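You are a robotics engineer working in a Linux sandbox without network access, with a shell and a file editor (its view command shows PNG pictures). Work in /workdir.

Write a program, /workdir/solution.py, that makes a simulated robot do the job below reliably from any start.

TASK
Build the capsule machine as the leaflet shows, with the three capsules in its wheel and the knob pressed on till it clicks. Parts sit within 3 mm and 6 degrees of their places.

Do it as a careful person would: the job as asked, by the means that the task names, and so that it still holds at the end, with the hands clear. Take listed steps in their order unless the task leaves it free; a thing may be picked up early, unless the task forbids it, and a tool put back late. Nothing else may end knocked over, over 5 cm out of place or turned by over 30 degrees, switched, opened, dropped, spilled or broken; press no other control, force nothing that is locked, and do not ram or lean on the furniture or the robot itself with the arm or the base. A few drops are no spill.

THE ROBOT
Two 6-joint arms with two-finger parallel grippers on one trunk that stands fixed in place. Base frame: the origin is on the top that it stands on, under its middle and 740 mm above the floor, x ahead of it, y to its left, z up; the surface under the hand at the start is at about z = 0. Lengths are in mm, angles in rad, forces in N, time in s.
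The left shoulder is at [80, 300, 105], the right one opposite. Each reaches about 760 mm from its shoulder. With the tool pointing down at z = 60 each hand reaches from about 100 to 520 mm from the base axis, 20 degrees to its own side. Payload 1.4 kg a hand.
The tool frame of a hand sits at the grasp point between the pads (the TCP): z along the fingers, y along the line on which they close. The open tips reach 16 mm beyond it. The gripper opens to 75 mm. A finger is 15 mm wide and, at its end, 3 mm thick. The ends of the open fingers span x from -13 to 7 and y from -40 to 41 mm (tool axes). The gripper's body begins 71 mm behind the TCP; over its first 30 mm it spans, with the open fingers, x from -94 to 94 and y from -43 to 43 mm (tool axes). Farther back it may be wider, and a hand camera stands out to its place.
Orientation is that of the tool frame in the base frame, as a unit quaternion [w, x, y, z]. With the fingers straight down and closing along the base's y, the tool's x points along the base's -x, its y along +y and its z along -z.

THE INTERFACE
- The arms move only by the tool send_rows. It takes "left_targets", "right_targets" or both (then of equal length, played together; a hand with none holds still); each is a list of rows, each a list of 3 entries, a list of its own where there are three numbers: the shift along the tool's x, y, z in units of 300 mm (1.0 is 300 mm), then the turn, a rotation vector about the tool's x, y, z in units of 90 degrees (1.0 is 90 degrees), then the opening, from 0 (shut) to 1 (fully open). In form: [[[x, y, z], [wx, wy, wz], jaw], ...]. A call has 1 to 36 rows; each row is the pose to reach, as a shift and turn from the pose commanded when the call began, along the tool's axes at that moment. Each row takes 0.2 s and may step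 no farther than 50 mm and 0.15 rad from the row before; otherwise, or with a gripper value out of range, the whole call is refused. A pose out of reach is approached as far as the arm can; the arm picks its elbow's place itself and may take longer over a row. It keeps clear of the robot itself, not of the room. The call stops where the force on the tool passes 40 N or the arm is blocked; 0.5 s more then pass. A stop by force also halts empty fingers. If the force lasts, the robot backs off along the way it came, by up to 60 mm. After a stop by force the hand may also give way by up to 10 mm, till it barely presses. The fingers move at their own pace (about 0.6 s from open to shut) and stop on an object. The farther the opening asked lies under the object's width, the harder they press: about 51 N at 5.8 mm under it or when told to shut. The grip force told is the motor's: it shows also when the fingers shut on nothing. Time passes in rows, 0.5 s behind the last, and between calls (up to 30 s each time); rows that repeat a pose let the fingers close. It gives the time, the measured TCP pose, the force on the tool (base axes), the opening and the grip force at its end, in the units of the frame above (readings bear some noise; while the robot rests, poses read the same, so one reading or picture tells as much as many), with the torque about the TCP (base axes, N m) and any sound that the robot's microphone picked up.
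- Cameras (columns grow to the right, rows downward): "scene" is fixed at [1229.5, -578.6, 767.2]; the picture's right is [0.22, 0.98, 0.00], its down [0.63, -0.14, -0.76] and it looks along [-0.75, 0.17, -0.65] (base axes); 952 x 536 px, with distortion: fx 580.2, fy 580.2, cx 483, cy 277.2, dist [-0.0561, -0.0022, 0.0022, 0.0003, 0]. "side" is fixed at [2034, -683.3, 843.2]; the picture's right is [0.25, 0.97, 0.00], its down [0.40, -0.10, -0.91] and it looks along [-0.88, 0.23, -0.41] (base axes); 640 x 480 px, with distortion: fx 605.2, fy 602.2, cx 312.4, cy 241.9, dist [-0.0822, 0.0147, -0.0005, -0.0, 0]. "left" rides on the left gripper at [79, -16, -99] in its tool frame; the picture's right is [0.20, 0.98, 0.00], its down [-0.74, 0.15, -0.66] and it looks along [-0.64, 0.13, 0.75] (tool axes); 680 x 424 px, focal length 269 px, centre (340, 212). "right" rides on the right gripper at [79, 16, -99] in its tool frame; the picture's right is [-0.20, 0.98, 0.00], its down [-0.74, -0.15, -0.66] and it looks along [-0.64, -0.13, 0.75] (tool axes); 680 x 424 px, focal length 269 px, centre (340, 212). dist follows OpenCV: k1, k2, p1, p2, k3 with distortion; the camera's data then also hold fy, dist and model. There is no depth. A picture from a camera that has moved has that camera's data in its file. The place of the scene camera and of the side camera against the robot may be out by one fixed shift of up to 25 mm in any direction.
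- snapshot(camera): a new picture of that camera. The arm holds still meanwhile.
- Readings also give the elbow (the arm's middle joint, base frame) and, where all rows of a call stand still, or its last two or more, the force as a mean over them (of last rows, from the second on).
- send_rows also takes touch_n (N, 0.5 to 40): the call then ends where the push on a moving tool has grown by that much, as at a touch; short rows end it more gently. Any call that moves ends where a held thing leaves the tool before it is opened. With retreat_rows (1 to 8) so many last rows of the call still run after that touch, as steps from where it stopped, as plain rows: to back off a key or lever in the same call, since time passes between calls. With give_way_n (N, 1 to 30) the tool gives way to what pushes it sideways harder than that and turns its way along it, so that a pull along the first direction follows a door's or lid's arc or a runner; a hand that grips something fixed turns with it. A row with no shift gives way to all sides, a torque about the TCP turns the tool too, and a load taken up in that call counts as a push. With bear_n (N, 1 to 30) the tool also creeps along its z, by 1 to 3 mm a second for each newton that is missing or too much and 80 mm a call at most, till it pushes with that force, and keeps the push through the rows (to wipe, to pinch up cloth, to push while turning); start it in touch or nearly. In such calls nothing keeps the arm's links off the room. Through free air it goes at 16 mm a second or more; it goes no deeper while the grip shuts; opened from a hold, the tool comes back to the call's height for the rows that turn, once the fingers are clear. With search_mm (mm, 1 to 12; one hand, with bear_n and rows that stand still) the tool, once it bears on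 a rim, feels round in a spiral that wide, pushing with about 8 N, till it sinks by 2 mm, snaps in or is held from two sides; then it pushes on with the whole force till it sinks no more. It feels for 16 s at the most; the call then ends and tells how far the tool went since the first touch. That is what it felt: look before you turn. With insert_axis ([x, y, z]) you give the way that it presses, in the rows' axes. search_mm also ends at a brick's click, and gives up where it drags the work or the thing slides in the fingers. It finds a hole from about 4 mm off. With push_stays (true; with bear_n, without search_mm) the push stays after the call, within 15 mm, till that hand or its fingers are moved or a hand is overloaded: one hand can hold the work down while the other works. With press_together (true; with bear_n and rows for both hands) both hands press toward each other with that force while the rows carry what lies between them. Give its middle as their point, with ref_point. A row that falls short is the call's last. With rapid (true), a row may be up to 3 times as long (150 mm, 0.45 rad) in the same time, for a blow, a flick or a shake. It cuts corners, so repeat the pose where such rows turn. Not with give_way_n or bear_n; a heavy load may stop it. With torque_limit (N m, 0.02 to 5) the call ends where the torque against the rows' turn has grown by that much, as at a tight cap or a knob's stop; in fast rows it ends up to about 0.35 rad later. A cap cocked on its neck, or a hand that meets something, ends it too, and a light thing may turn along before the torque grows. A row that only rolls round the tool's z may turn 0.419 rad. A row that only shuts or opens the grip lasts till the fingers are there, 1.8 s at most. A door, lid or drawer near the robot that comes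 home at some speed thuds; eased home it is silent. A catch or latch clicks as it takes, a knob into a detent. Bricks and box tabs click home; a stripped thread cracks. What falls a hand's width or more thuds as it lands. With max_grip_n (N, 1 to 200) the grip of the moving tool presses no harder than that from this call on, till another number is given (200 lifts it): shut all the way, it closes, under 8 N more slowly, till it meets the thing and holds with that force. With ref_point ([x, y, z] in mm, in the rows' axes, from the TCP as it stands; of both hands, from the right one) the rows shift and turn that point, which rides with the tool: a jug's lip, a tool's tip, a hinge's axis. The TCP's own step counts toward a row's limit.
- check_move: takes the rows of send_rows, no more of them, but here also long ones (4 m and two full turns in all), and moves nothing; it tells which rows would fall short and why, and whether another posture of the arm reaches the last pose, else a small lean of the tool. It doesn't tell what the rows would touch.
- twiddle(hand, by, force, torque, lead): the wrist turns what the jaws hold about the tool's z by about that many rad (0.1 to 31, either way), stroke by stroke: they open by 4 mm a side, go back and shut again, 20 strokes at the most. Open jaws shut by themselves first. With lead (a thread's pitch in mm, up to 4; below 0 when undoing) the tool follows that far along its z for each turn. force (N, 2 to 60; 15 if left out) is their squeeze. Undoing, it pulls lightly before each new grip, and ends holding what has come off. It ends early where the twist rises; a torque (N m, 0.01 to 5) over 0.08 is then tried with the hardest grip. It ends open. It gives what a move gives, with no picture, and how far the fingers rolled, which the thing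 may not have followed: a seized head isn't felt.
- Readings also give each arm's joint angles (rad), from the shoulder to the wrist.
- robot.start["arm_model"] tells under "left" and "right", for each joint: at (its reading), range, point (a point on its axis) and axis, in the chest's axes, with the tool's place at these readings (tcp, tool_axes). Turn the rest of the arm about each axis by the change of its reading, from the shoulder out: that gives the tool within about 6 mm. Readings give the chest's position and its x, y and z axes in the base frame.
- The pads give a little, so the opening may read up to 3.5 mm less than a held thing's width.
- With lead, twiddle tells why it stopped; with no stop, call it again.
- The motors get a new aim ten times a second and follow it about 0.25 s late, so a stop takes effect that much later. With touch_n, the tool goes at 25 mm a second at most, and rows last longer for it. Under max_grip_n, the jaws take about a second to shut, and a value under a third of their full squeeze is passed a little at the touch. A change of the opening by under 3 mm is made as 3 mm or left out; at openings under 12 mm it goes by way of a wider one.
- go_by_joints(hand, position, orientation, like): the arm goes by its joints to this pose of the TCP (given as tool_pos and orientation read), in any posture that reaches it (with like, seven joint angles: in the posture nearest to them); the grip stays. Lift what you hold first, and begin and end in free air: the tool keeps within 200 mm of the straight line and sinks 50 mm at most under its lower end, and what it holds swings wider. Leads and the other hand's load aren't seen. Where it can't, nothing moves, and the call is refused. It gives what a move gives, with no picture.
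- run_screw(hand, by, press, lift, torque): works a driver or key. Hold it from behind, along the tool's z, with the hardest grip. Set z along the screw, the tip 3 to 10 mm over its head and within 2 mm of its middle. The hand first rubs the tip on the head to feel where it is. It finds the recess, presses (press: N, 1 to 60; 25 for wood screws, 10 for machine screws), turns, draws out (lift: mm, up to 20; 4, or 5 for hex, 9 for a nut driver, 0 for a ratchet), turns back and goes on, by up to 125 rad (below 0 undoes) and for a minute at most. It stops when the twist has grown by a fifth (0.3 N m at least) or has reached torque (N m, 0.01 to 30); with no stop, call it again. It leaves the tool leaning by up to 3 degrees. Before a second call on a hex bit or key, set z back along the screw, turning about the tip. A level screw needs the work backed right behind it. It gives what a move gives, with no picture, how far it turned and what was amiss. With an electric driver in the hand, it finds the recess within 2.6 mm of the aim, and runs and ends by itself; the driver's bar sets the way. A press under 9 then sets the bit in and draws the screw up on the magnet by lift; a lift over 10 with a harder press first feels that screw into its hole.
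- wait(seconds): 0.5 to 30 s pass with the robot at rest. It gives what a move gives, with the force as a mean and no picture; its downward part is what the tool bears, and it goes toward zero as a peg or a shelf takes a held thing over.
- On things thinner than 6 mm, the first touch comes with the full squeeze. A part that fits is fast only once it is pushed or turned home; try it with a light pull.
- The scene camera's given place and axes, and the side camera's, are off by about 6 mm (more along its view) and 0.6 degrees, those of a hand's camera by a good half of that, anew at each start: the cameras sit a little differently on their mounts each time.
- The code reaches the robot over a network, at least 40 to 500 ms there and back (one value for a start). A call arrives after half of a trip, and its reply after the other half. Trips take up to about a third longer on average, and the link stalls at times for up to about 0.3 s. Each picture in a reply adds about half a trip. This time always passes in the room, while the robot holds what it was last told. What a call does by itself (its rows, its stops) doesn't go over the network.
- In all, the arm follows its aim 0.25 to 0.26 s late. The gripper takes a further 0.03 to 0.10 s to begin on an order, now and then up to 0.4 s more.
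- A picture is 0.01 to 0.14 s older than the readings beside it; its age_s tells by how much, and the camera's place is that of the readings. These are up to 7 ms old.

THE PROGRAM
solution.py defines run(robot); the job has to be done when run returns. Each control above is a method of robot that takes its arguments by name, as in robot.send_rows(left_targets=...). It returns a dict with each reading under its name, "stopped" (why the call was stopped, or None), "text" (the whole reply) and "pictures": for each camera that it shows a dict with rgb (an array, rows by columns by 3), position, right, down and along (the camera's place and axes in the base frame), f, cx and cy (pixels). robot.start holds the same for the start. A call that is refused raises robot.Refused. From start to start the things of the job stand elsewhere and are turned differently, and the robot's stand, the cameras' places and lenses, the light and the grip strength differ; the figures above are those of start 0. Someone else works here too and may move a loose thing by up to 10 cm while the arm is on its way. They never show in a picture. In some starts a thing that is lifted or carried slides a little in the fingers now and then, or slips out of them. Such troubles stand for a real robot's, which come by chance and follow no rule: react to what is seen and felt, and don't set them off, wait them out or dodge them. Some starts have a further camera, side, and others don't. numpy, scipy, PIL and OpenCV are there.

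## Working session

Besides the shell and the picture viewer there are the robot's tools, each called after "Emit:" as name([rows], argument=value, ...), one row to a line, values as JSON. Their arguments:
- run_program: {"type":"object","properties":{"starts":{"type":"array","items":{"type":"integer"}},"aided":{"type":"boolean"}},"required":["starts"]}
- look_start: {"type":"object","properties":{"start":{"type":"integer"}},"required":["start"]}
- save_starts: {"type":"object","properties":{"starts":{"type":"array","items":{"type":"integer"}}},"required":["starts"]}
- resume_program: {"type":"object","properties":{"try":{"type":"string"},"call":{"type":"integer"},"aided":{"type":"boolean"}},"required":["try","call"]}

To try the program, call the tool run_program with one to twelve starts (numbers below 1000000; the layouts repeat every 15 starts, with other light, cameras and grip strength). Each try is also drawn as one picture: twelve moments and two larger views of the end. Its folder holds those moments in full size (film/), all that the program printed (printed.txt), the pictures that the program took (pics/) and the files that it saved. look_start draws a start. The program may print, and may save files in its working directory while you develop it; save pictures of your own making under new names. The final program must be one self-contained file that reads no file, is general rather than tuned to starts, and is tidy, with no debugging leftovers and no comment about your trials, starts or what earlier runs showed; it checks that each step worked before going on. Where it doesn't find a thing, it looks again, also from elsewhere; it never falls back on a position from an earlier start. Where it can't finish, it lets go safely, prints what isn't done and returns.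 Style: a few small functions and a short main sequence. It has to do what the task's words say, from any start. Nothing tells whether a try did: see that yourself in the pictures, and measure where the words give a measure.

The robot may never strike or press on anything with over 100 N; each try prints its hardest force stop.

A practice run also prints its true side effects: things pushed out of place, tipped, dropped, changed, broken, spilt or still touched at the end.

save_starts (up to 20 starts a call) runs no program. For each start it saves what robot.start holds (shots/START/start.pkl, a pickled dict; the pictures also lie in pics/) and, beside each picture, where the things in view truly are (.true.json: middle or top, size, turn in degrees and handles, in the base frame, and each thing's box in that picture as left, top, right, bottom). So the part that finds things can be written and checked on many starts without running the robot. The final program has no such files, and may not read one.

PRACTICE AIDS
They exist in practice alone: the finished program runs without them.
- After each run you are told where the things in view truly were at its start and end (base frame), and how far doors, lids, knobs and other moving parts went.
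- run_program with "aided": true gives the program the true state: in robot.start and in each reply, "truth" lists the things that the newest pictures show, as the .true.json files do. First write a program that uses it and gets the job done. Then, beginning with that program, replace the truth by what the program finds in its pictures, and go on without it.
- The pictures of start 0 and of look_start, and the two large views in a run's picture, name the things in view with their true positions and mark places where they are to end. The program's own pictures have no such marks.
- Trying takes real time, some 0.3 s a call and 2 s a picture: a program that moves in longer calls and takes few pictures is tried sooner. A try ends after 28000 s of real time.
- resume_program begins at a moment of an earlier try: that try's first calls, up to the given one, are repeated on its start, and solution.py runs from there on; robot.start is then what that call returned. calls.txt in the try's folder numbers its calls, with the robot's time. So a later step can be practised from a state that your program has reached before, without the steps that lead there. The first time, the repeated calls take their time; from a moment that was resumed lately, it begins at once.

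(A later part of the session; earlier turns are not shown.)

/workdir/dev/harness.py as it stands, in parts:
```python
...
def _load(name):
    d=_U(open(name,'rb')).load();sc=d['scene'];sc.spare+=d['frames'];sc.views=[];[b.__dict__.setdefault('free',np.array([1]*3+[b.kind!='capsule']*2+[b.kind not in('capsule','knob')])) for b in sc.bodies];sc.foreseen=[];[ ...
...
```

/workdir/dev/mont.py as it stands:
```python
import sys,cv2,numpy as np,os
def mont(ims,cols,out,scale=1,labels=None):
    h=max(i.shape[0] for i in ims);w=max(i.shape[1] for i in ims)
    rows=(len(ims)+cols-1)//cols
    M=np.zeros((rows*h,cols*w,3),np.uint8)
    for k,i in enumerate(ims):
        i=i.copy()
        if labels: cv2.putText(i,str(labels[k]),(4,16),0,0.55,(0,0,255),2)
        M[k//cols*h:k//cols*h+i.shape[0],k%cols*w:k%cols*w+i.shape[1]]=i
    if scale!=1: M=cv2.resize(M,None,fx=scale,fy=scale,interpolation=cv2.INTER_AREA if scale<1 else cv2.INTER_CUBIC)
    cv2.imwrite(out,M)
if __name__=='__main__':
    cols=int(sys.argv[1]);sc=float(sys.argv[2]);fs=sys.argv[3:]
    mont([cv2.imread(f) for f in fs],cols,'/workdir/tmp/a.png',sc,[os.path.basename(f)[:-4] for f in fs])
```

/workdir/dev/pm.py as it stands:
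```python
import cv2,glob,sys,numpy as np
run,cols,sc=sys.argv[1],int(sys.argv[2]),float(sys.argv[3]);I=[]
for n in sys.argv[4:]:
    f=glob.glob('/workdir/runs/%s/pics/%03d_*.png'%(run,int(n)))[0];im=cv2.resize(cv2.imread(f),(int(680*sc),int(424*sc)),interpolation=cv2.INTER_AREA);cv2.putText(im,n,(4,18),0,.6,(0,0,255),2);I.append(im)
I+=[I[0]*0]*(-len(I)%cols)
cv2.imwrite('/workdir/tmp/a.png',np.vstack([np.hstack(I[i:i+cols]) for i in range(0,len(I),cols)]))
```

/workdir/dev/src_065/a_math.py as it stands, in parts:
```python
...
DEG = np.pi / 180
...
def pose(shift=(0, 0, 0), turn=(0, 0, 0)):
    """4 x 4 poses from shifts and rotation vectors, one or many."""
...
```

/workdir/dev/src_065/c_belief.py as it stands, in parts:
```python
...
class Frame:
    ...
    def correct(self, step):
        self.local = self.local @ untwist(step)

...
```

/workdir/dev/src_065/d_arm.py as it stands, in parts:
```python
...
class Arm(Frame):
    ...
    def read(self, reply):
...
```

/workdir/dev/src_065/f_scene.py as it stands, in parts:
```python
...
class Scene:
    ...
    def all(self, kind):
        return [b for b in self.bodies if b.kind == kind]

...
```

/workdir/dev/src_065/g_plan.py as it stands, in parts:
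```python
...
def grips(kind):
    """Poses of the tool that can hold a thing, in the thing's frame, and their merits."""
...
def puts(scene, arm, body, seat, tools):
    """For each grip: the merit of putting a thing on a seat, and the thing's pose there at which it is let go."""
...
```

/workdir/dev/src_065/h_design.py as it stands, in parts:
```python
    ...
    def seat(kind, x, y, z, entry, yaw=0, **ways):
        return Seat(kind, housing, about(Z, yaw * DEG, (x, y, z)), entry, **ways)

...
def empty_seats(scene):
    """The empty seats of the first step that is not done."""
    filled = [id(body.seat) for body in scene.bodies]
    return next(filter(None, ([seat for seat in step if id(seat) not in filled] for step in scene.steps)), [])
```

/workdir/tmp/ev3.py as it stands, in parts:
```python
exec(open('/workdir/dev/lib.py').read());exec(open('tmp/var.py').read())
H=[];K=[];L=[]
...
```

```bash
cd /workdir; sed -n 1,75p dev/src/d_arm.py; sed -n '/def wheel_shape/,/^def /p' dev/src/b_shapes.py; grep -n "POCKET" dev/src/b_shapes.py
```

```text
# ---------------------------------------------------------------- the arms

LOW = np.array([-2.583, -1.536, 0.52, -1.536, -1.536, -2.059])
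HIGH = np.array([2.583, 2.059, 3.054, 1.5, 1.536, 2.059])
JOINT_AXES = np.array([Z, Y, Y, Y, X, Z])
JOINT_SHIFTS = np.array([(0, 0, 0), (20, 0, 0), (0, 0, 264), (-60, 0, 245), (0, 0, 74), (0, 0, 0)])
TO_TCP = pose((44, 0, 166.2))
MASSES = [(1.24, (0, 0, 132)), (0.85, (-30, 0, 122)), (0.46, (0, 0, 37)), (0.35, (0, 0, 10)), (0.6, (5, 0, 65))]
STIFFNESS = np.array([80, 80, 80, 10, 10, 10]) * 1000.0
JOINT_DOUBT = np.array([[1.7] * 6, [0, 0.15, 0.15, 1, 1, 1], [0.2, 0.15, 0.15, 0.3, 0.3, 0.4]]) * DEG
DEAD_BAND = np.array([0.04, 0.04, 0.05, 0.1, 0.1, 0.15]) * DEG


def chain(q):
    """Poses of the six links and of the TCP, from the foot of the arm."""
    links = [pose(JOINT_SHIFTS[j], q[..., j, None] * JOINT_AXES[j]) for j in range(6)] + [TO_TCP]
    return np.stack(list(itertools.accumulate(links, np.matmul)), -3)


def chain_angles(T):
    """Joint angles that bring the TCP to T; out of reach, the elbow comes out below its range."""
    wrist = T[..., :3, 3] - T[..., :3, :3] @ TO_TCP[:3, 3]
    heading = np.arctan2(wrist[..., 1], wrist[..., 0])
    M = about(Z, -heading) @ T
    pitch = (np.arctan2(M[..., 0, 2], M[..., 2, 2]) + 1) % (2 * np.pi) - 1
    out = np.hypot(wrist[..., 0], wrist[..., 1]) - 20 - 74 * np.sin(pitch)
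    rise = wrist[..., 2] - 74 * np.cos(pitch)
    fore = np.hypot(60, 245)
    bend = np.arccos(np.clip((out ** 2 + rise ** 2 - 264 ** 2 - fore ** 2) / (2 * 264 * fore), -1, 1))
    shoulder = np.arctan2(out, rise) - np.arctan2(fore * np.sin(bend), 264 + fore * np.cos(bend))
    elbow = bend + np.arctan2(60, 245)
    return np.stack([heading, shoulder, elbow, pitch - shoulder - elbow,
                     -np.arcsin(np.clip(M[..., 1, 2], -1, 1)), np.arctan2(M[..., 1, 0], M[..., 1, 1])], -1)


def joint_torques(links, point, force):
    """Torques (N mm) that a force at a point puts on the joints."""
    axes = np.einsum('...jik,jk->...ji', links[..., :6, :3, :3], JOINT_AXES)
    return (np.cross(point[..., None, :] - links[..., :6, :3, 3], force) * axes).sum(-1)


def weight_torques(q):
    """Torques (N m) of the arm's own weight."""
    links, total = chain(q), 0
    for j, (mass, middle) in enumerate(MASSES, 1):
        point = links[..., j, :3, :] @ np.r_[middle, 1]
        total = total + joint_torques(links, point, -9.81e-3 * mass * Z) * (np.arange(6) <= j)
    return total


def slack(q):
    """How far the joints are from the ends of their ranges."""
    return np.minimum(q - LOW, HIGH - q).min(-1)


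def balls(a, b, radius, count):
    return np.c_[np.linspace(a, b, count), np.full(count, radius)]


LINK_BALLS = [
    balls((0, 0, -60), (10, 0, 0), 45, 2),
    np.vstack([balls((0, 0, 50), (0, 0, 210), 36, 5), balls((0, -15, 264), (0, 15, 264), 42, 2)]),
    np.vstack([balls((-55, 0, 35), (-60, 0, 200), 34, 5), balls((-60, -12, 245), (-60, 12, 245), 38, 2)]),
    np.vstack([balls((-85, 0, 74), (-50, 0, 74), 35, 2), balls((-45, 0, 30), (-45, 0, 30), 36, 1)]),
    balls((0, 0, -5), (0, 0, 40), 37, 2)]
PALM_BALLS = np.vstack([np.c_[mesh(np.linspace(-82, 2, 5), (-32, -11, 11, 32), [-85]), np.full(20, 17)],
                        balls((-10, 0, -132), (60, 11, -108), 9, 6), balls((81, 15, -102), (81, 15, -102), 17, 1)])
FINGER_BALLS = np.vstack([balls((x0 - t, t, z), (x1 + t, t, z), t, n) for x0, x1, z, t, n in (
    (6.5, -6, 14, 1.6, 3), (7.5, -11, 6, 2, 3), (9, -17, -2, 2.5, 4), (10, -25, -12, 3, 4), (11, -32, -23, 4.5, 4),
    (12, -40, -35, 6.5, 4), (14, -52, -50, 9, 4), (15, -94, -70, 10, 6))])
LINKS = sum(map(len, LINK_BALLS))
ENVELOPE = np.array([[-77, 47, -67, 26], [-77, -47, -67, 26], [-10, 39, -34, 33], [-10, -39, -34, 33], [84, 17, -110, 21]])
TRUNK = np.vstack([balls((0, 0, 0), (0, 0, 30), 57, 2), balls((-5, 0, 100), (-195, 0, 600), 22, 18)] + [
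def wheel_shape():
    rim = (lathe([(55.3, 0), (55.3, 21)], sides=40), lathe([(52, -1), (52, 21.01)], sides=40))
    spokes = [carry(about(Z, a + np.pi / 4), box(-53, 53, -1.7, 1.7, 0, 21)) for a in QUARTERS[:2]]
    hub, shaft = lathe([(16, 0), (16, 25)]), lathe([(7.9, 25), (7.9, 115), (5.7, 118)])
    return Shape(('purple', *rim), *[('purple', s) for s in (*spokes, hub, shaft)],
                 obstacle=[rim[0], hub, shaft])


def ramp_shape():
92:PEG, POCKET, WALL_TOP, PEG_TOP, FLOOR_TOP, TRAY_TOP = 68, 34, 72, 108, 10, 6
```

```bash
cd /workdir; cat > tmp/t4.py <<'E'
exec(open('/workdir/dev/lib.py').read())
sc=_load('runs/040_start221/c454.pkl')['scene'];seat=empty_seats(sc)[0];b=[c for c in sc.all('capsule') if not c.seat][0];G=grips('capsule');rng=np.random.default_rng(1)
E={h:a.errors.copy() for h,a in sc.arms.items()};print(len(G[0]),E['right'][0]/DEG)
for k in range(8):
    for h,a in sc.arms.items(): a.errors=E[h].copy();a.errors[0]=rng.normal(0,1.7*DEG,6) if k else E[h][0];a.correct(np.zeros(18))
    s=''
    for dx,dy in((0,0),(-8,1),(8,1),(0,3)):
        s+=' |'
        for a in sc.arms.values():
            t=time.time();m,g=puts(sc,a,b,seat._replace(place=pose((dx,dy,0))@seat.place),G[0]);s+=' %5.0f(%2.0f)'%((m+G[1]).max(),g[(m+G[1]).argmax()][2,3]-80)
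    print(s,'%.1fs'%(time.time()-t))
E
python tmp/t4.py; python dev/pm.py 065_start281 3 0.8 18 25 28 31 43 57
```

```text
552 [-0.09  0.28  0.43 -2.73 -1.29  1.41]
 |     7(40)     5(40) |     4(40)     8(40) |     5(40)     5(30) |     3(40)     7(30) 0.2s
 |     7(40)     5(40) |     4(40)     8(40) |     5(40)     5(30) |     3(40)     7(30) 0.2s
 |     7(40)     5(40) |     4(40)     8(40) |     5(40)     5(30) |     3(40)     8(30) 0.2s
 |     7(40)     5(40) |     4(40)     8(40) |     5(40)     5(30) |     3(40)     7(30) 0.1s
 |     7(40)     5(40) |     4(40)     8(40) |     5(40)     5(30) |     3(40)     7(30) 0.2s
 |     7(40)     5(40) |     4(40)     8(40) |     5(40)     5(30) |     3(40)     7(30) 0.2s
 |     7(40)     5(40) |     4(40)     8(40) |     5(40)     5(30) |     3(40)     8(30) 0.2s
 |     7(40)     5(40) |     4(40)     8(40) |     5(40)     5(30) |     3(40)     7(30) 0.1s
```

View /workdir/tmp/a.png

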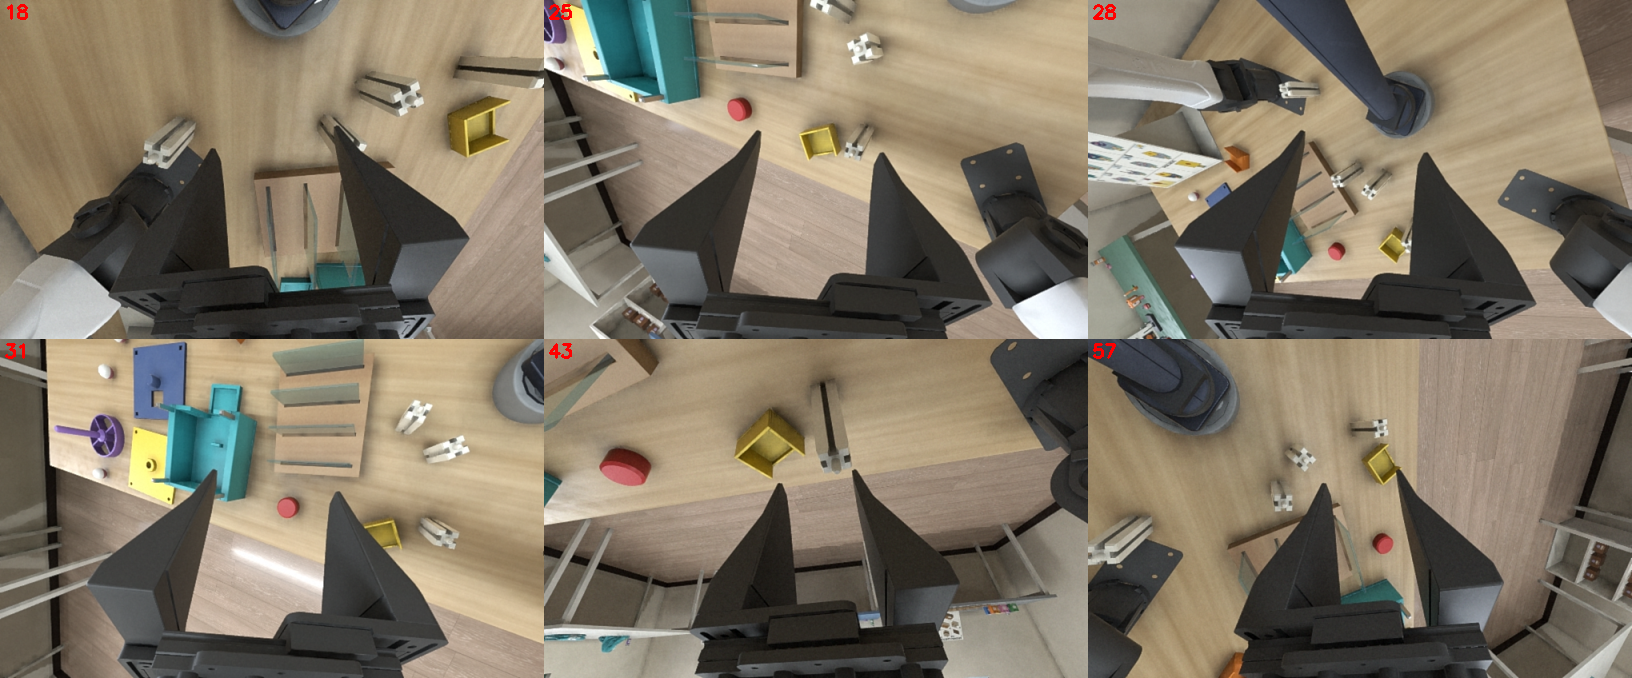

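```bash
cd /workdir && cmp solution.py dev/solution_065.py && echo same && wc solution.py && ls dev/src && wc -l dev/src/* && ls runs | tail -15
```

```text
same
  2223  14130 112489 solution.py
a_math.py
b_shapes.py
c_belief.py
d_arm.py
e_vision.py
f_scene.py
g_plan.py
h_design.py
i_motion.py
j_steps.py
k_run.py
    97 dev/src/a_math.py
   167 dev/src/b_shapes.py
   116 dev/src/c_belief.py
   184 dev/src/d_arm.py
   287 dev/src/e_vision.py
   302 dev/src/f_scene.py
   398 dev/src/g_plan.py
    27 dev/src/h_design.py
   178 dev/src/i_motion.py
   367 dev/src/j_steps.py
   100 dev/src/k_run.py
  2223 total
062_start263
062_start264
062_start265
062_start266
065_start267
065_start268
065_start269
065_start270
065_start271
065_start272
065_start274
065_start275
065_start278
065_start279
065_start281
```

```bash
cd /workdir && cat runs/*start281/printed.txt | tail -40; cat tmp/t4.py
```

```text
Trying again: the post is not where it was
Trying again: no grip brings the capsule to its place
Trying again: no grip brings the capsule to its place
Trying again: no grip brings the capsule to its place
Trying again: no grip brings the capsule to its place
Trying again: no grip brings the capsule to its place
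Stopped: no grip brings the capsule to its place
Not in place: lid, knob, capsule, post, post, post, post, pane, pane, pane, pane
exec(open('/workdir/dev/lib.py').read())
sc=_load('runs/040_start221/c454.pkl')['scene'];seat=empty_seats(sc)[0];b=[c for c in sc.all('capsule') if not c.seat][0];G=grips('capsule');rng=np.random.default_rng(1)
E={h:a.errors.copy() for h,a in sc.arms.items()};print(len(G[0]),E['right'][0]/DEG)
for k in range(8):
    for h,a in sc.arms.items(): a.errors=E[h].copy();a.errors[0]=rng.normal(0,1.7*DEG,6) if k else E[h][0];a.correct(np.zeros(18))
    s=''
    for dx,dy in((0,0),(-8,1),(8,1),(0,3)):
        s+=' |'
        for a in sc.arms.values():
            t=time.time();m,g=puts(sc,a,b,seat._replace(place=pose((dx,dy,0))@seat.place),G[0]);s+=' %5.0f(%2.0f)'%((m+G[1]).max(),g[(m+G[1]).argmax()][2,3]-80)
    print(s,'%.1fs'%(time.time()-t))
```

```bash
cd /workdir && cat dev/src/g_plan.py dev/src/h_design.py; cat dev/build.sh
```

```text
# ---------------------------------------------------------------- keeping clear

FAR = 40
PARK = dict(right=np.array([-0.8, -0.3, 1.0, 1.2, 0, 0]), left=np.array([0.2, -0.3, 1.3, 1.2, 0, 0]))


def gaps(points, radii, things, far=FAR):
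    """The gap between each ball and the nearest of the things, up to `far`."""
    gap, radii = np.full(len(points), far, np.float32), np.broadcast_to(radii, len(points))
    for shape, T in things:
        corners = carry(T, shape.bounds.corners)
        near = np.arange(len(points))
        for k in (2, 0, 1):
            off = np.abs(points[near, k] - corners[:, k].mean()) - radii[near]
            near = near[off < np.ptp(corners[:, k]) / 2 + far]
        local = carry(inv(T).astype(np.float32), points[near])
        gap[near] = np.minimum(gap[near], np.min([b.distance(local) for b in shape.blocks], 0) - radii[near])
    return gap


def elbow_room(count):
    """For an arm's balls: the further room that the robot keeps between its elbow and the other arm."""
    return 45 * (np.abs(np.arange(count) - 8.5) < 2)


def clearance(scene, arm, q, opening=None, skip=(), load=None, floor=0, far=FAR):
    """The least gap between the arm at these readings, with its load, and all else; a skipped arm counts as parked."""
    links = arm.links(q.reshape(-1, 6))
    centres, radii = arm.outline(links, opening, load)
    radii = radii + np.select([np.arange(len(radii)) < n for n in (LINKS, LINKS + len(PALM_BALLS))], [8, 3])
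    upper = carry(inv(links[:, 1]), centres[:, LINKS:]) - 132 * Z
    upper[..., 2] = np.maximum(np.abs(upper[..., 2]) - 132, 0)
    least = np.minimum((norm(upper, axis=2) - radii[LINKS:]).min(1) - 40,
                       (centres[:, LINKS:, 2] - radii[LINKS:]).min(1) - floor)
    centres, radii = centres[:, 4:], radii[4:]
    points, sizes = centres.reshape(-1, 3).astype(np.float32), np.tile(radii, len(links)).astype(np.float32)
    feet = [(SHAPES['foot'], a.foot.local) for a in scene.arms.values()]
    gap = gaps(points, sizes, scene.obstacles(arm.held, *skip) + feet, far)
    gap = np.minimum(gap, (points - TABLE[:3, 3]) @ TABLE[:3, 1] - WALL - sizes)
    other, sizes = scene.other(arm), sizes + np.tile(elbow_room(len(radii) + 4)[4:], len(links))
    for posture in [PARK[other.hand]] if other in skip else [other.q, *other.claims]:
        others, reach = other.outline(other.links(posture))
        reach = reach + elbow_room(len(reach))
        near = np.nonzero(((points > others.min(0) - 170) & (points < others.max(0) + 170)).all(1))[0]
        gap[near] = np.minimum(gap[near], (cdist(points[near], others[::2]) - reach[::2]).min(1) - sizes[near] - 15)
    return np.minimum(np.minimum(least, gap.reshape(len(links), -1).min(1)).reshape(q.shape[:-1]), arm.trunk_gap(q) + 2)


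def way_out(scene, arm):
    """A short straight way, as steep as can be, on which the hand gets clear without coming nearer to anything."""
    ways, lengths = unit(RANDOM.normal(0, 1, (150, 3)) + Z), np.arange(0, 90, 6)
    q = arm.solve(pose(ways[:, None] * lengths[:, None]) @ arm.tool.world)
    gap = clearance(scene, arm, q, skip=[scene.other(arm)], load=arm.held)
    free = np.cumprod((slack(q) > min(0.03, slack(arm.q) - 0.005)) & (gap > min(gap[0, 0] - 1, 3)), axis=1) > 0
    worth = np.minimum(gap, 20) + 60 * np.minimum(slack(q), 0.1) + 4 * ways[:, 2:] - 0.03 * lengths
    k, end = np.unravel_index(np.where(free, worth, -np.inf).argmax(), worth.shape)
    return q[k, :end + 1]


def curve(start, bends, goal, count):
    """Points along cubic curves, one for each pair of control points."""
    t = np.linspace(0, 1, count)[:, None]
    return ((1 - t) ** 3 * start + 3 * t * (1 - t) ** 2 * bends[..., :1, :]
            + 3 * t ** 2 * (1 - t) * bends[..., 1:, :] + t ** 3 * goal)


def route(scene, arm, goal):
    """Joint angles along a way to the goal that stays clear of everything."""
    def gap(q):
        return clearance(scene, arm, q, load=arm.held, floor=scene.unseen_height(), far=32 + doubt)

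    def shortfall(path):
        tips = chain(path)[..., 6, :3, 3]
        away = norm(tips - np.moveaxis(tips[:, [0, -1], None], 1, 0), axis=3)
        wanted = np.minimum((ends + away * np.where(ends < 0, 0.8, 0.4)).min(0), 30 + doubt)
        needed = np.minimum(ends - 2 + away * np.where(ends < 0, 0.4, 0.15), 10 + np.minimum(0.15 * away, doubt)).min(0)
        gaps_along = gap(path)
        beyond = np.maximum(np.minimum(0.05, slack(path[:, [0, -1]]).min()) - slack(path), 0) * 300
        return np.maximum(wanted - gaps_along, 0) + beyond, np.maximum(needed - gaps_along, 0) + beyond

    def cost(bends):
        path = curve(arm.q, bends, goal, 26)
        tight, hit = shortfall(path)
        length = norm(np.diff(path, axis=1) * [1.5, 1.5, 1.2, 0.7, 0.6, 0.4], axis=2).sum(1)
        heights = chain(path)[..., 6, 2, 3]
        lofty = np.maximum(heights - np.linspace(heights[:, 0], heights[:, -1], 26, axis=1), 0).mean(1)
        return (tight.max(1) + 2 * tight.mean(1) + 5 * hit.max(1) + 4 * (length - norm(goal - arm.q))
                + lofty / (8 if arm.held else 30))

    doubt = scene.doubt(arm)
    ends = gap(np.array([arm.q, goal]))[:, None, None]
    straight = np.linspace(arm.q, goal, 4)[None, 1:3]
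    for wide in (0.3, 0.6, 1):
        raised = straight - RANDOM.exponential(wide, (16, 2, 6)) * [0, 0.7, 0.5, 0.3, 0, 0]
        bends = straight if cost(straight)[0] < 4 else np.vstack([straight, raised])
        path = curve(arm.q, evolve(cost, bends, wide, int(6 + 14 * wide), 20, enough=9), goal, 80)
        if shortfall(path[None])[1].max() < 1:
            return path
    raise Trouble(f'no clear way for the {arm.hand} arm')


def viewpoint(scene, arm, target, distance, rise, heading=None):
    """Joint angles at which the arm's camera sees the target from about this distance and elevation."""
    yaw, tip, roll, far, nod = RANDOM.uniform(-1, 1, (5, 6000))
    eyes = (about(Z, yaw * np.pi, target) @ about(Y, np.pi / 2 + rise + 0.6 * tip) @ about(Z, roll * np.pi)
            @ up(-distance * 1.8 ** far) @ about(X, 0.15 * nod - 0.3))
    q = arm.solve(eyes @ inv(arm.eye.local))
    cost = np.abs(far) + 0.7 * np.abs(tip) + 0.1 * norm(q - arm.q, axis=1) + 0.3 * np.abs(q[:, 4])
    if heading is not None:
        cost += 1 - np.cos(yaw * np.pi - heading)
    best = np.argsort(cost + 100 * (slack(q) < 0.1))[:min(300, (slack(q) >= 0.1).sum())]
    if len(best):
        doubt = scene.doubt(arm)
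        gap = clearance(scene, arm, q[best], load=arm.held, floor=scene.unseen_height(), far=FAR + doubt) - doubt
        centres, radii = scene.other(arm).outline()
        sight = np.linspace(eyes[best, :3, 3], target, 12)[:-3].reshape(-1, 3)
        hidden = (cdist(sight, centres) < radii + 15).any(1).reshape(-1, len(best)).any(0)
        k = (cost[best] + hidden + (FAR - gap) / 25 + 100 * (gap < 20)).argmin()
        if gap[k] >= 20:
            return q[best[k]]
    raise Trouble(f'no place to look from for the {arm.hand} arm')


# ---------------------------------------------------------------- grips

ALL_ROUND = np.arange(24) * 15 * DEG
Pinch = namedtuple('Pinch', 'xs zs pad yaws width opening force weight', defaults=[200, 0.3])
PINCHES = dict(
    cup=Pinch([0], [21], 8, QUARTERS[1::2], 54, 73, 25),
    ramp=Pinch([0], [20], 6, QUARTERS[1::2], 44, 64),
    deck=Pinch([0], [19], 6, ALL_ROUND, 23.4, 50, weight=1.7),
    wheel=Pinch([0], [104, 90], 0, ALL_ROUND, 15.8, 45, weight=0.6),
    capsule=Pinch([0], [14.5], 9, ALL_ROUND, 32, 56, 20),
    post=Pinch([0], [57, 70, 45, 33, 21], 9, mesh(QUARTERS, np.radians([0, 30, 45, 60])).sum(1), 22, 44),
    pane=Pinch([0, -20, 20, -40, 40], [66, 54, 42, 30], 0, QUARTERS[::2], 3, 22),
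    lid=Pinch([0], [14], 8.5, ALL_ROUND, 31.6, 54, weight=1.9),
    knob=Pinch([0], [13], 8, ALL_ROUND, 38.4, 62))
Seat = namedtuple('Seat', 'kind frame place entry home drops detour leans', defaults=[1.8, (0,), 0, (0,)])
Plan = namedtuple('Plan', 'merit arm body grip seat goal')


def symmetries(kind):
    return about(Z, np.arange(0, 360, PERIOD.get(kind, 360) or 15) * DEG)


def bulge(kind, grip):
    """How much wider a thing is in this grip than across its flats; a post may be held by its corners."""
    return (kind == 'post') * PINCHES[kind].width * (np.abs(grip[..., :2, 1]).sum(-1) - 1)


@functools.cache
def grips(kind):
    """Poses of the tool that can hold a thing, in the thing's frame, and their merits."""
    pinch = PINCHES[kind]
    x, z, yaw, tilt = mesh(pinch.xs, pinch.zs, pinch.yaws, np.arange(-88, 89, 8) * DEG).T
    raised = 2 * np.abs(np.sin(2 * tilt)) * (kind == 'lid')
    tools = about(Z, yaw, np.c_[x, 0 * x, z + raised]) @ about(Y, np.pi - tilt) @ up(-pinch.pad)
    hand = hand_balls(pinch.opening, 1)
    points = carry(tools, hand[:, :3]).reshape(-1, 3)
    gap = gaps(points, np.tile(hand[:, 3] + 6 * (hand[:, 2] < -60), len(tools)), [(SHAPES[kind], np.eye(4))])
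    free = gap.reshape(len(tools), -1).min(1) > 0
    return tools[free], -(3 * tilt ** 2 + 0.04 * np.abs(pinch.zs[0] - z) + 0.08 * np.abs(x) + bulge(kind, tools))[free]


def stand_off(shape, T, grip):
    """How far the open hand must rise from a grip to be clear above a thing that lies at T."""
    return carry(T, shape.bounds.corners)[:, 2].max() - (T @ grip)[..., 2, 3] + 28


def ease(scene, arm, body, tools, rise, opening, sway=np.eye(4)):
    """How freely the arm holds a thing at these poses of the tool and rises from them; -inf if it cannot."""
    flat = tools.reshape(-1, 4, 4)
    _, first, back = np.unique(flat.reshape(-1, 16).round(2) + 0.0, axis=0, return_index=True, return_inverse=True)
    heights = np.outer(np.broadcast_to(rise, tools.shape[:-2]).ravel()[first], [0, 0.4, 1, 1]) + [0, 0, 0, 40]
    sways = np.array([np.eye(4), np.eye(4), sway, sway])
    q, higher = np.split(arm.solve(sways @ up(heights) @ flat[first, None]), [3], axis=1)
    room, gap = slack(q).min(1), np.zeros(len(q))
    able = (room > 0.02) & (slack(q[:, 0]) > 0.05)
    if able.any():
        gap[able] = clearance(scene, arm, q[able], opening, [body, scene.other(arm)], floor=-10).min(1)
    merit = 40 * np.minimum(room, 0.25) + 1.2 * np.minimum(gap, 14) - 2 * np.abs(q[:, 0, 4]) - 2 * (arm.side < 0)
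    merit -= 12 * np.maximum(0.95 - q[..., 2].min(1), 0) + 1.5 * np.maximum(8 - gap, 0) + 150 * np.maximum(0.1 - room, 0)
    merit -= np.clip(2 - 30 * slack(higher[:, 0]), 0, 5)
    return np.where(gap > 2, merit, -np.inf)[back.ravel()].reshape(tools.shape[:-2])


def takes(scene, arm, body, T):
    """The merit of each grip for taking up a thing that lies at T; one that was tried there before counts less."""
    tools, merit = grips(body.kind)
    for tried in body.tried:
        merit = merit - 10 * np.exp(-norm(twist(inv(tried) @ T @ tools) / spread(40, 30), axis=1) ** 2)
    return merit + ease(scene, arm, body, T @ tools, stand_off(body.shape, T, tools) - 10, PINCHES[body.kind].opening)


def entries(scene, arm, body, seat, tools, drops):
    """For each lean that a thing may have at a seat's mouth: the merit of lowering it to these poses of the tool."""
    mouth, rise = seat.frame.world @ seat.place @ up(seat.entry), np.maximum(seat.entry + 6 - drops, 24)
    return np.array([ease(scene, arm, body, tools, rise, PINCHES[body.kind].width + 8,
                          mouth @ about(X, lean * DEG) @ inv(mouth)) - 0.4 * abs(lean) for lean in seat.leans])


def puts(scene, arm, body, seat, tools):
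    """For each grip: the merit of putting a thing on a seat, and the thing's pose there at which it is let go."""
    drops = np.array(seat.drops)[:, None]
    goals = seat.place @ up(drops) @ symmetries(body.kind)
    firm = (bulge(body.kind, tools) < 4) | (seat.frame is scene.table)
    merit = np.full((len(tools), *goals.shape[:2]), -np.inf)
    merit[firm] = entries(scene, arm, body, seat, seat.frame.world @ goals @ tools[firm, None, None], drops).max(0)
    merit = (merit - 0.25 * drops).reshape(len(tools), -1)
    return merit.max(1), goals.reshape(-1, 4, 4)[merit.argmax(1)]


def best_plan(arm, body, seat, tools, take, put):
    k = (take + put[0]).argmax()
    return Plan(take[k] + put[0][k], arm, body, tools[k], seat, put[1][k])


def free_spots(scene, body):
    """Seats on which a thing can be put down for a while."""
    if body.kind == 'pane':
        taken = [pane.local[1, 3] for pane in scene.group(scene.rack)[1:]]
        return [Seat('pane', scene.rack, pose((0, y, 10)), 13, 6) for y in SLOTS if all(abs(y - t) > 20 for t in taken)]
    spots = carry(TABLE, mesh(np.arange(-430, 510, 25), np.arange(-120, 300 - body.shape.bounds.half[0], 25), [0]))
    spots = spots[norm(spots, axis=1) > 220]
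    room = gaps(spots + 5 * Z, norm(body.shape.skin[:, :2], axis=1).max() + 8, scene.obstacles(body))
    handy = 520 if body.kind == 'wheel' else 400
    cost = np.abs(norm(spots - [60, -300, 0], axis=1) - handy) + 0.15 * norm(spots - body.world[:3, 3], axis=1)
    cost, seats = np.where(room > 0, cost - 4 * room, np.inf), []
    while len(seats) < 24 and np.isfinite(cost.min()):
        seats.append(spots[cost.argmin()])
        cost[norm(spots - seats[-1], axis=1) < 70] = np.inf
    yaws = [0] if len(PINCHES[body.kind].yaws) > 4 else np.arange(0, PERIOD.get(body.kind, 360), 30) * DEG
    stances = [*about(Z, yaws), *(about(Z, QUARTERS) @ LYING['post'] if body.fallen and body.kind == 'post' else [])]
    return [Seat(body.kind, scene.table, pose(spot) @ stance, 10, 12) for spot in seats for stance in stances]


def share_out(plans, bodies, seats):
    """One plan for each seat, with a different thing for each, so that none of them is poor."""
    table = [[max((p for p in plans if p.body is body and p.seat is seat), key=lambda p: p.merit) for seat in seats]
             for body in bodies]
    cost = [[np.exp(-max(plan.merit, -10) / 15) for plan in row] for row in table]
    return [table[i][j] for i, j in zip(*linear_sum_assignment(cost))]


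def holds(scene, arm, body):
    """The grips in which an arm can have a thing, and their merits."""
    if arm.held is body:
        return inv(body.local)[None], np.full(1, 30)
    return grips(body.kind)[0], takes(scene, arm, body, body.world)


def plan_move(scene, bodies, seats):
    """A move of one of the things: to the hardest of the seats, or to a spot for a new grip."""
    arms = scene.arms.values()
    held = [arm.held for arm in arms if arm.held]
    onward = [(arm, seat, puts(scene, arm, bodies[0], seat, grips(seat.kind)[0])) for arm in arms for seat in seats]
    starts = [(arm, body, *holds(scene, arm, body)) for arm in arms for body in bodies if body is not scene.other(arm).held]
    plans = [best_plan(arm, body, seat, grip, take, puts(scene, arm, body, seat, grip) if body in held else put)
             for arm, body, grip, take in starts for same, seat, put in onward if same is arm]
    plans = [plan for plan in share_out(plans, bodies, seats) if plan.body in (held or bodies)]
    direct = min(plans, key=lambda p: (p.merit < 24, abs(p.merit - 24)))
    if direct.merit >= 24:
        return direct
    plans = [direct]
    arm, body, grip, take = max(starts, key=lambda start: start[3].max())
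    for spot in free_spots(scene, body):
        if len(plans) > 6 and max(plan.merit for plan in plans) > 24:
            break
        first = best_plan(arm, body, spot, grip, take, puts(scene, arm, body, spot, grip))
        if first.merit > 0:
            again = {a: takes(scene, a, body, spot.frame.world @ spot.place) for a in arms}
            second = max((again[a] + put[0]).max() for a, _, put in onward)
            merit = min(first.merit, second - 10) + 0.1 * first.merit - 4
            plans.append(first._replace(merit=merit * (0.5 if spot.frame is scene.rack else 1)))
    return max(plans, key=lambda p: p.merit)


def plan_aside(scene, arm, body, *shunned):
    """A move that puts a thing on a free spot, well away from the shunned things."""
    tools, take = holds(scene, arm, body)
    plans = [best_plan(arm, body, spot, tools, take, puts(scene, arm, body, spot, tools)) for spot in free_spots(scene, body)
             if all(norm(spot.place[:3, 3] - other.world[:3, 3]) > 130 for other in shunned)]
    best = max(plans, key=lambda plan: min(plan.merit, take.max() + 15), default=None)
    if best is None or not np.isfinite(best.merit):
        raise Trouble(f'no place to set the {body.kind} down')
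    return best


def shut_in(scene, body, seat):
    """Whether the other parts of its step would bar the way to a seat."""
    scene.foreseen = [other for step in scene.steps for other in step if other.kind == seat.kind and other is not seat]
    barred = all(puts(scene, arm, body, seat, grips(seat.kind)[0])[0].max() < 10 for arm in scene.arms.values())
    scene.foreseen = []
    return barred


def plan_next(scene, bodies, seats):
    """The next move toward filling the seats; a loose thing that hems a part in is put aside first."""
    seats = [seat for seat in seats if seat.kind == 'post' and shut_in(scene, bodies[0], seat)] or seats
    plan = plan_move(scene, bodies, seats)
    body, loose = plan.body, [b for b in scene.known() if b.kind in PINCHES and b.parent is None and b not in bodies]
    loose.sort(key=lambda other: norm(other.seen_from(body)[:3, 3]))
    for other in loose[:3] if plan.merit < 8 and not plan.arm.held else []:
        other.found = False
        relief = plan_move(scene, bodies, seats).merit - max(plan.merit, 0)
        other.found = True
        for arm in scene.arms.values() if relief > 8 else []:
            with contextlib.suppress(Trouble):
                return plan_aside(scene, arm, other, body)
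    if not np.isfinite(plan.merit):
        body.found = body.parent is not None
        raise Trouble(f'no grip brings the {body.kind} to its place')
    return plan


def handiness(scene, body):
    """How easy a loose thing will be to take once the steps before its own are done."""
    scene.foreseen = list(itertools.takewhile(lambda seat: seat.kind != body.kind, itertools.chain(*scene.steps)))
    merit = max(takes(scene, arm, body, body.world).max() for arm in scene.arms.values())
    scene.foreseen = []
    return merit


def drags(scene, arm, body, things):
    """Clear ways along the table that bring a thing nearer to the arm, as motions, and their merits."""
    foot, spot = arm.foot.local[:3, 3] * [1, 1, 0], body.world[:3, 3] * [1, 1, 0]
    far, t = norm(spot - foot), np.linspace(0, 1, 14)
    ends = np.arange(430, min(far - 30, 610), 25)
    end, aside, bulge = mesh(ends, np.arange(-7, 8) * 0.06, np.arange(-2, 3) * 0.07).T[..., None]
    shifts = ((far - end) * t)[..., None] * unit(foot - spot)
    ways = about(Z, aside * t + bulge * np.sin(np.pi * t), foot) @ pose(shifts - foot)
    skin = carry(ways, carry(body.world, body.shape.skin))
    room = gaps(skin.reshape(-1, 3), 0, things).reshape(skin.shape[:3]).min(2)
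    room = np.minimum(room, inside_table(carry(ways, spot[None])[..., 0, :]) - 35)
    merit = 0.4 * room[:, -1] - (0.1 * np.maximum(end - 480, 0) + 6 * np.abs(aside) + 20 * np.abs(bulge))[:, 0]
    clear = room[:, 1:].min(1) > 6
    return ways[clear], (merit + np.minimum(room.min(1), 15))[clear]


def plan_rake(scene, arm, wheel, body):
    """A grip on the wheel, and the poses through which one of its pockets draws a thing nearer."""
    tools, take = holds(scene, arm, wheel)
    things, sole, plans = scene.obstacles(wheel, body), wheel.shape.skin[wheel.shape.skin[:, 2] == 0], []
    ways, worth = drags(scene, arm, body, things)
    covers = about(Z, ALL_ROUND, body.world[:3, 3] * [1, 1, 0]) @ pose((-POCKET, 0, 8 if body.kind == 'lid' else 11))
    for cover in covers if len(ways) else []:
        turned = cover @ symmetries('wheel')
        merit = (take + 60 * tools[:, 2, 2])[:, None] + ease(scene, arm, wheel, turned @ tools[:, None], 30, 16)
        k, j = np.unravel_index(merit.argmax(), merit.shape)
        if np.isfinite(merit[k, j]):
            paths = ways @ turned[j]
            q = arm.solve(paths @ tools[k])
            room = gaps(carry(paths, sole).reshape(-1, 3), 0, things).reshape(len(paths), -1).min(1)
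            score = np.where((room > 3) & (slack(q).min(1) > 0.05), worth + np.minimum(room, 12), -np.inf)
            for i in np.argsort(-score)[:min(20, np.isfinite(score).sum())]:
                gap = clearance(scene, arm, q[i], 16, [wheel, body, scene.other(arm)], floor=-10).min()
                if gap > 3:
                    plans.append(Plan(merit[k, j] + score[i] + min(gap, 14), arm, wheel, tools[k], None, paths[i]))
    return max(plans, key=lambda plan: plan.merit, default=None)


FLIPS = up(41.5) @ pose(turn=np.pi * np.eye(4)[:, 1:]) @ up(-41.5)
CORNER_GRIPS = np.array([pose((50, 0, 73)) @ about(Y, np.pi + tilt * DEG) @ about(Z, roll)
                         for tilt in (0, 20, 40, 55) for roll in QUARTERS[::2]])


def scoop_poses(level):
    """The way to a level grip on a flat pane: pitched clear of the table, with one finger under the pane."""
    pitch = about(X, 28 * DEG * np.sign(level[..., 2, 1]))
    return np.array([up(3) @ level @ up(-back) @ pitch for back in (40, 20, 0)])


def plan_scoop(scene, arm, pane):
    """A grip on a corner of a pane that lies on the rack, and the pose to which the pane must first be slid."""
    edge = mesh(np.linspace(-57, 57, 5), np.linspace(-74, 74, 7), [24])
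    edge = carry(scene.rack.world, edge[(np.abs(edge[:, :2]) > [56, 73]).any(1)])
    slides = about(Z, np.radians([0, 25, -25]), edge[:, None]).reshape(-1, 4, 4) @ pose(-carry(pane.world, 41.5 * Z))
    places = np.concatenate([up([0]), slides]) @ pane.world
    skins = carry(places, pane.shape.skin)
    way = norm(skins - skins[0], axis=2).max(1)
    clear = gaps(skins.reshape(-1, 3), 0, scene.obstacles(pane, scene.rack)).reshape(len(places), -1).min(1) > 5
    effort = np.where(way > 0, np.where(clear, 7 + 0.03 * way, np.inf), 0)
    onward = np.max([puts(scene, arm, pane, slot, CORNER_GRIPS)[0] for slot in free_spots(scene, pane)], 0)
    tools = FLIPS[:, None] @ CORNER_GRIPS
    merit = ease(scene, arm, pane, scoop_poses(places[:, None, None] @ tools), 50, 26).min(0)
    merit += 0.5 * onward - effort[:, None, None]
    best = np.unravel_index(merit.argmax(), merit.shape)
    return Plan(merit[best], arm, pane, tools[best[1:]], None, places[best[0]] if best[0] else None)


def plan_slide(scene, arm, pane, goal):
    """How the fingertips can stand on the middle of a flat pane to slide it to a goal."""
    middle = carry(pane.world, 41.5 * Z)[0]
    tools = inv(pane.world) @ about(Z, ALL_ROUND, middle + 15 * Z) @ about(Y, np.pi)
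    merit = ease(scene, arm, pane, up(14) @ np.array([pane.world, goal])[:, None] @ tools, 20, 26).min(0)
    return Plan(merit.max(), arm, pane, tools[merit.argmax()], None, goal)


# ---------------------------------------------------------------- the machine

def leaflet_steps(housing):
    """The seats of the parts, step by step."""
    def seat(kind, x, y, z, entry, yaw=0, **ways):
        return Seat(kind, housing, about(Z, yaw * DEG, (x, y, z)), entry, **ways)

    sides = [(0, -PEG, 0), (PEG, 0, 90), (0, PEG, 0), (-PEG, 0, 90)]
    return [[seat('cup', 0, -107, TRAY_TOP, 7, detour=-12)],
            [seat('ramp', 0, -44.7, FLOOR_TOP, 14, detour=13)],
            [seat('deck', 0, 0, WALL_TOP, PEG_TOP - WALL_TOP)],
            [seat('wheel', 0, 0, DECK_TOP, 20)],
            [seat('capsule', x * POCKET, y * POCKET, DECK_TOP, 21, home=7, drops=(20, 30, 40))
             for x, y in ((0, 1), (-1, 0), (1, 0))],
            [seat('post', a * PEG, b * PEG, DECK_TOP, PEG_TOP - DECK_TOP) for a, b in CORNERS],
            [seat('pane', x, y, DECK_TOP, 84, yaw, home=12, drops=(0, 14, 28), leans=(0, 9, -9, 16, -16))
             for x, y, yaw in sides],
            [seat('lid', 0, 0, POST_TOP, 34)],
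            [seat('knob', 0, 0, POST_TOP + 20, 19)]]


def empty_seats(scene):
    """The empty seats of the first step that is not done."""
    filled = [id(body.seat) for body in scene.bodies]
    return next(filter(None, ([seat for seat in step if id(seat) not in filled] for step in scene.steps)), [])
cd /workdir; cat dev/src/*.py > solution.py; [ "$1" = final ] || cat dev/harness.py >> solution.py; python -c "import ast;ast.parse(open('/workdir/solution.py').read())"; wc -l solution.py
```

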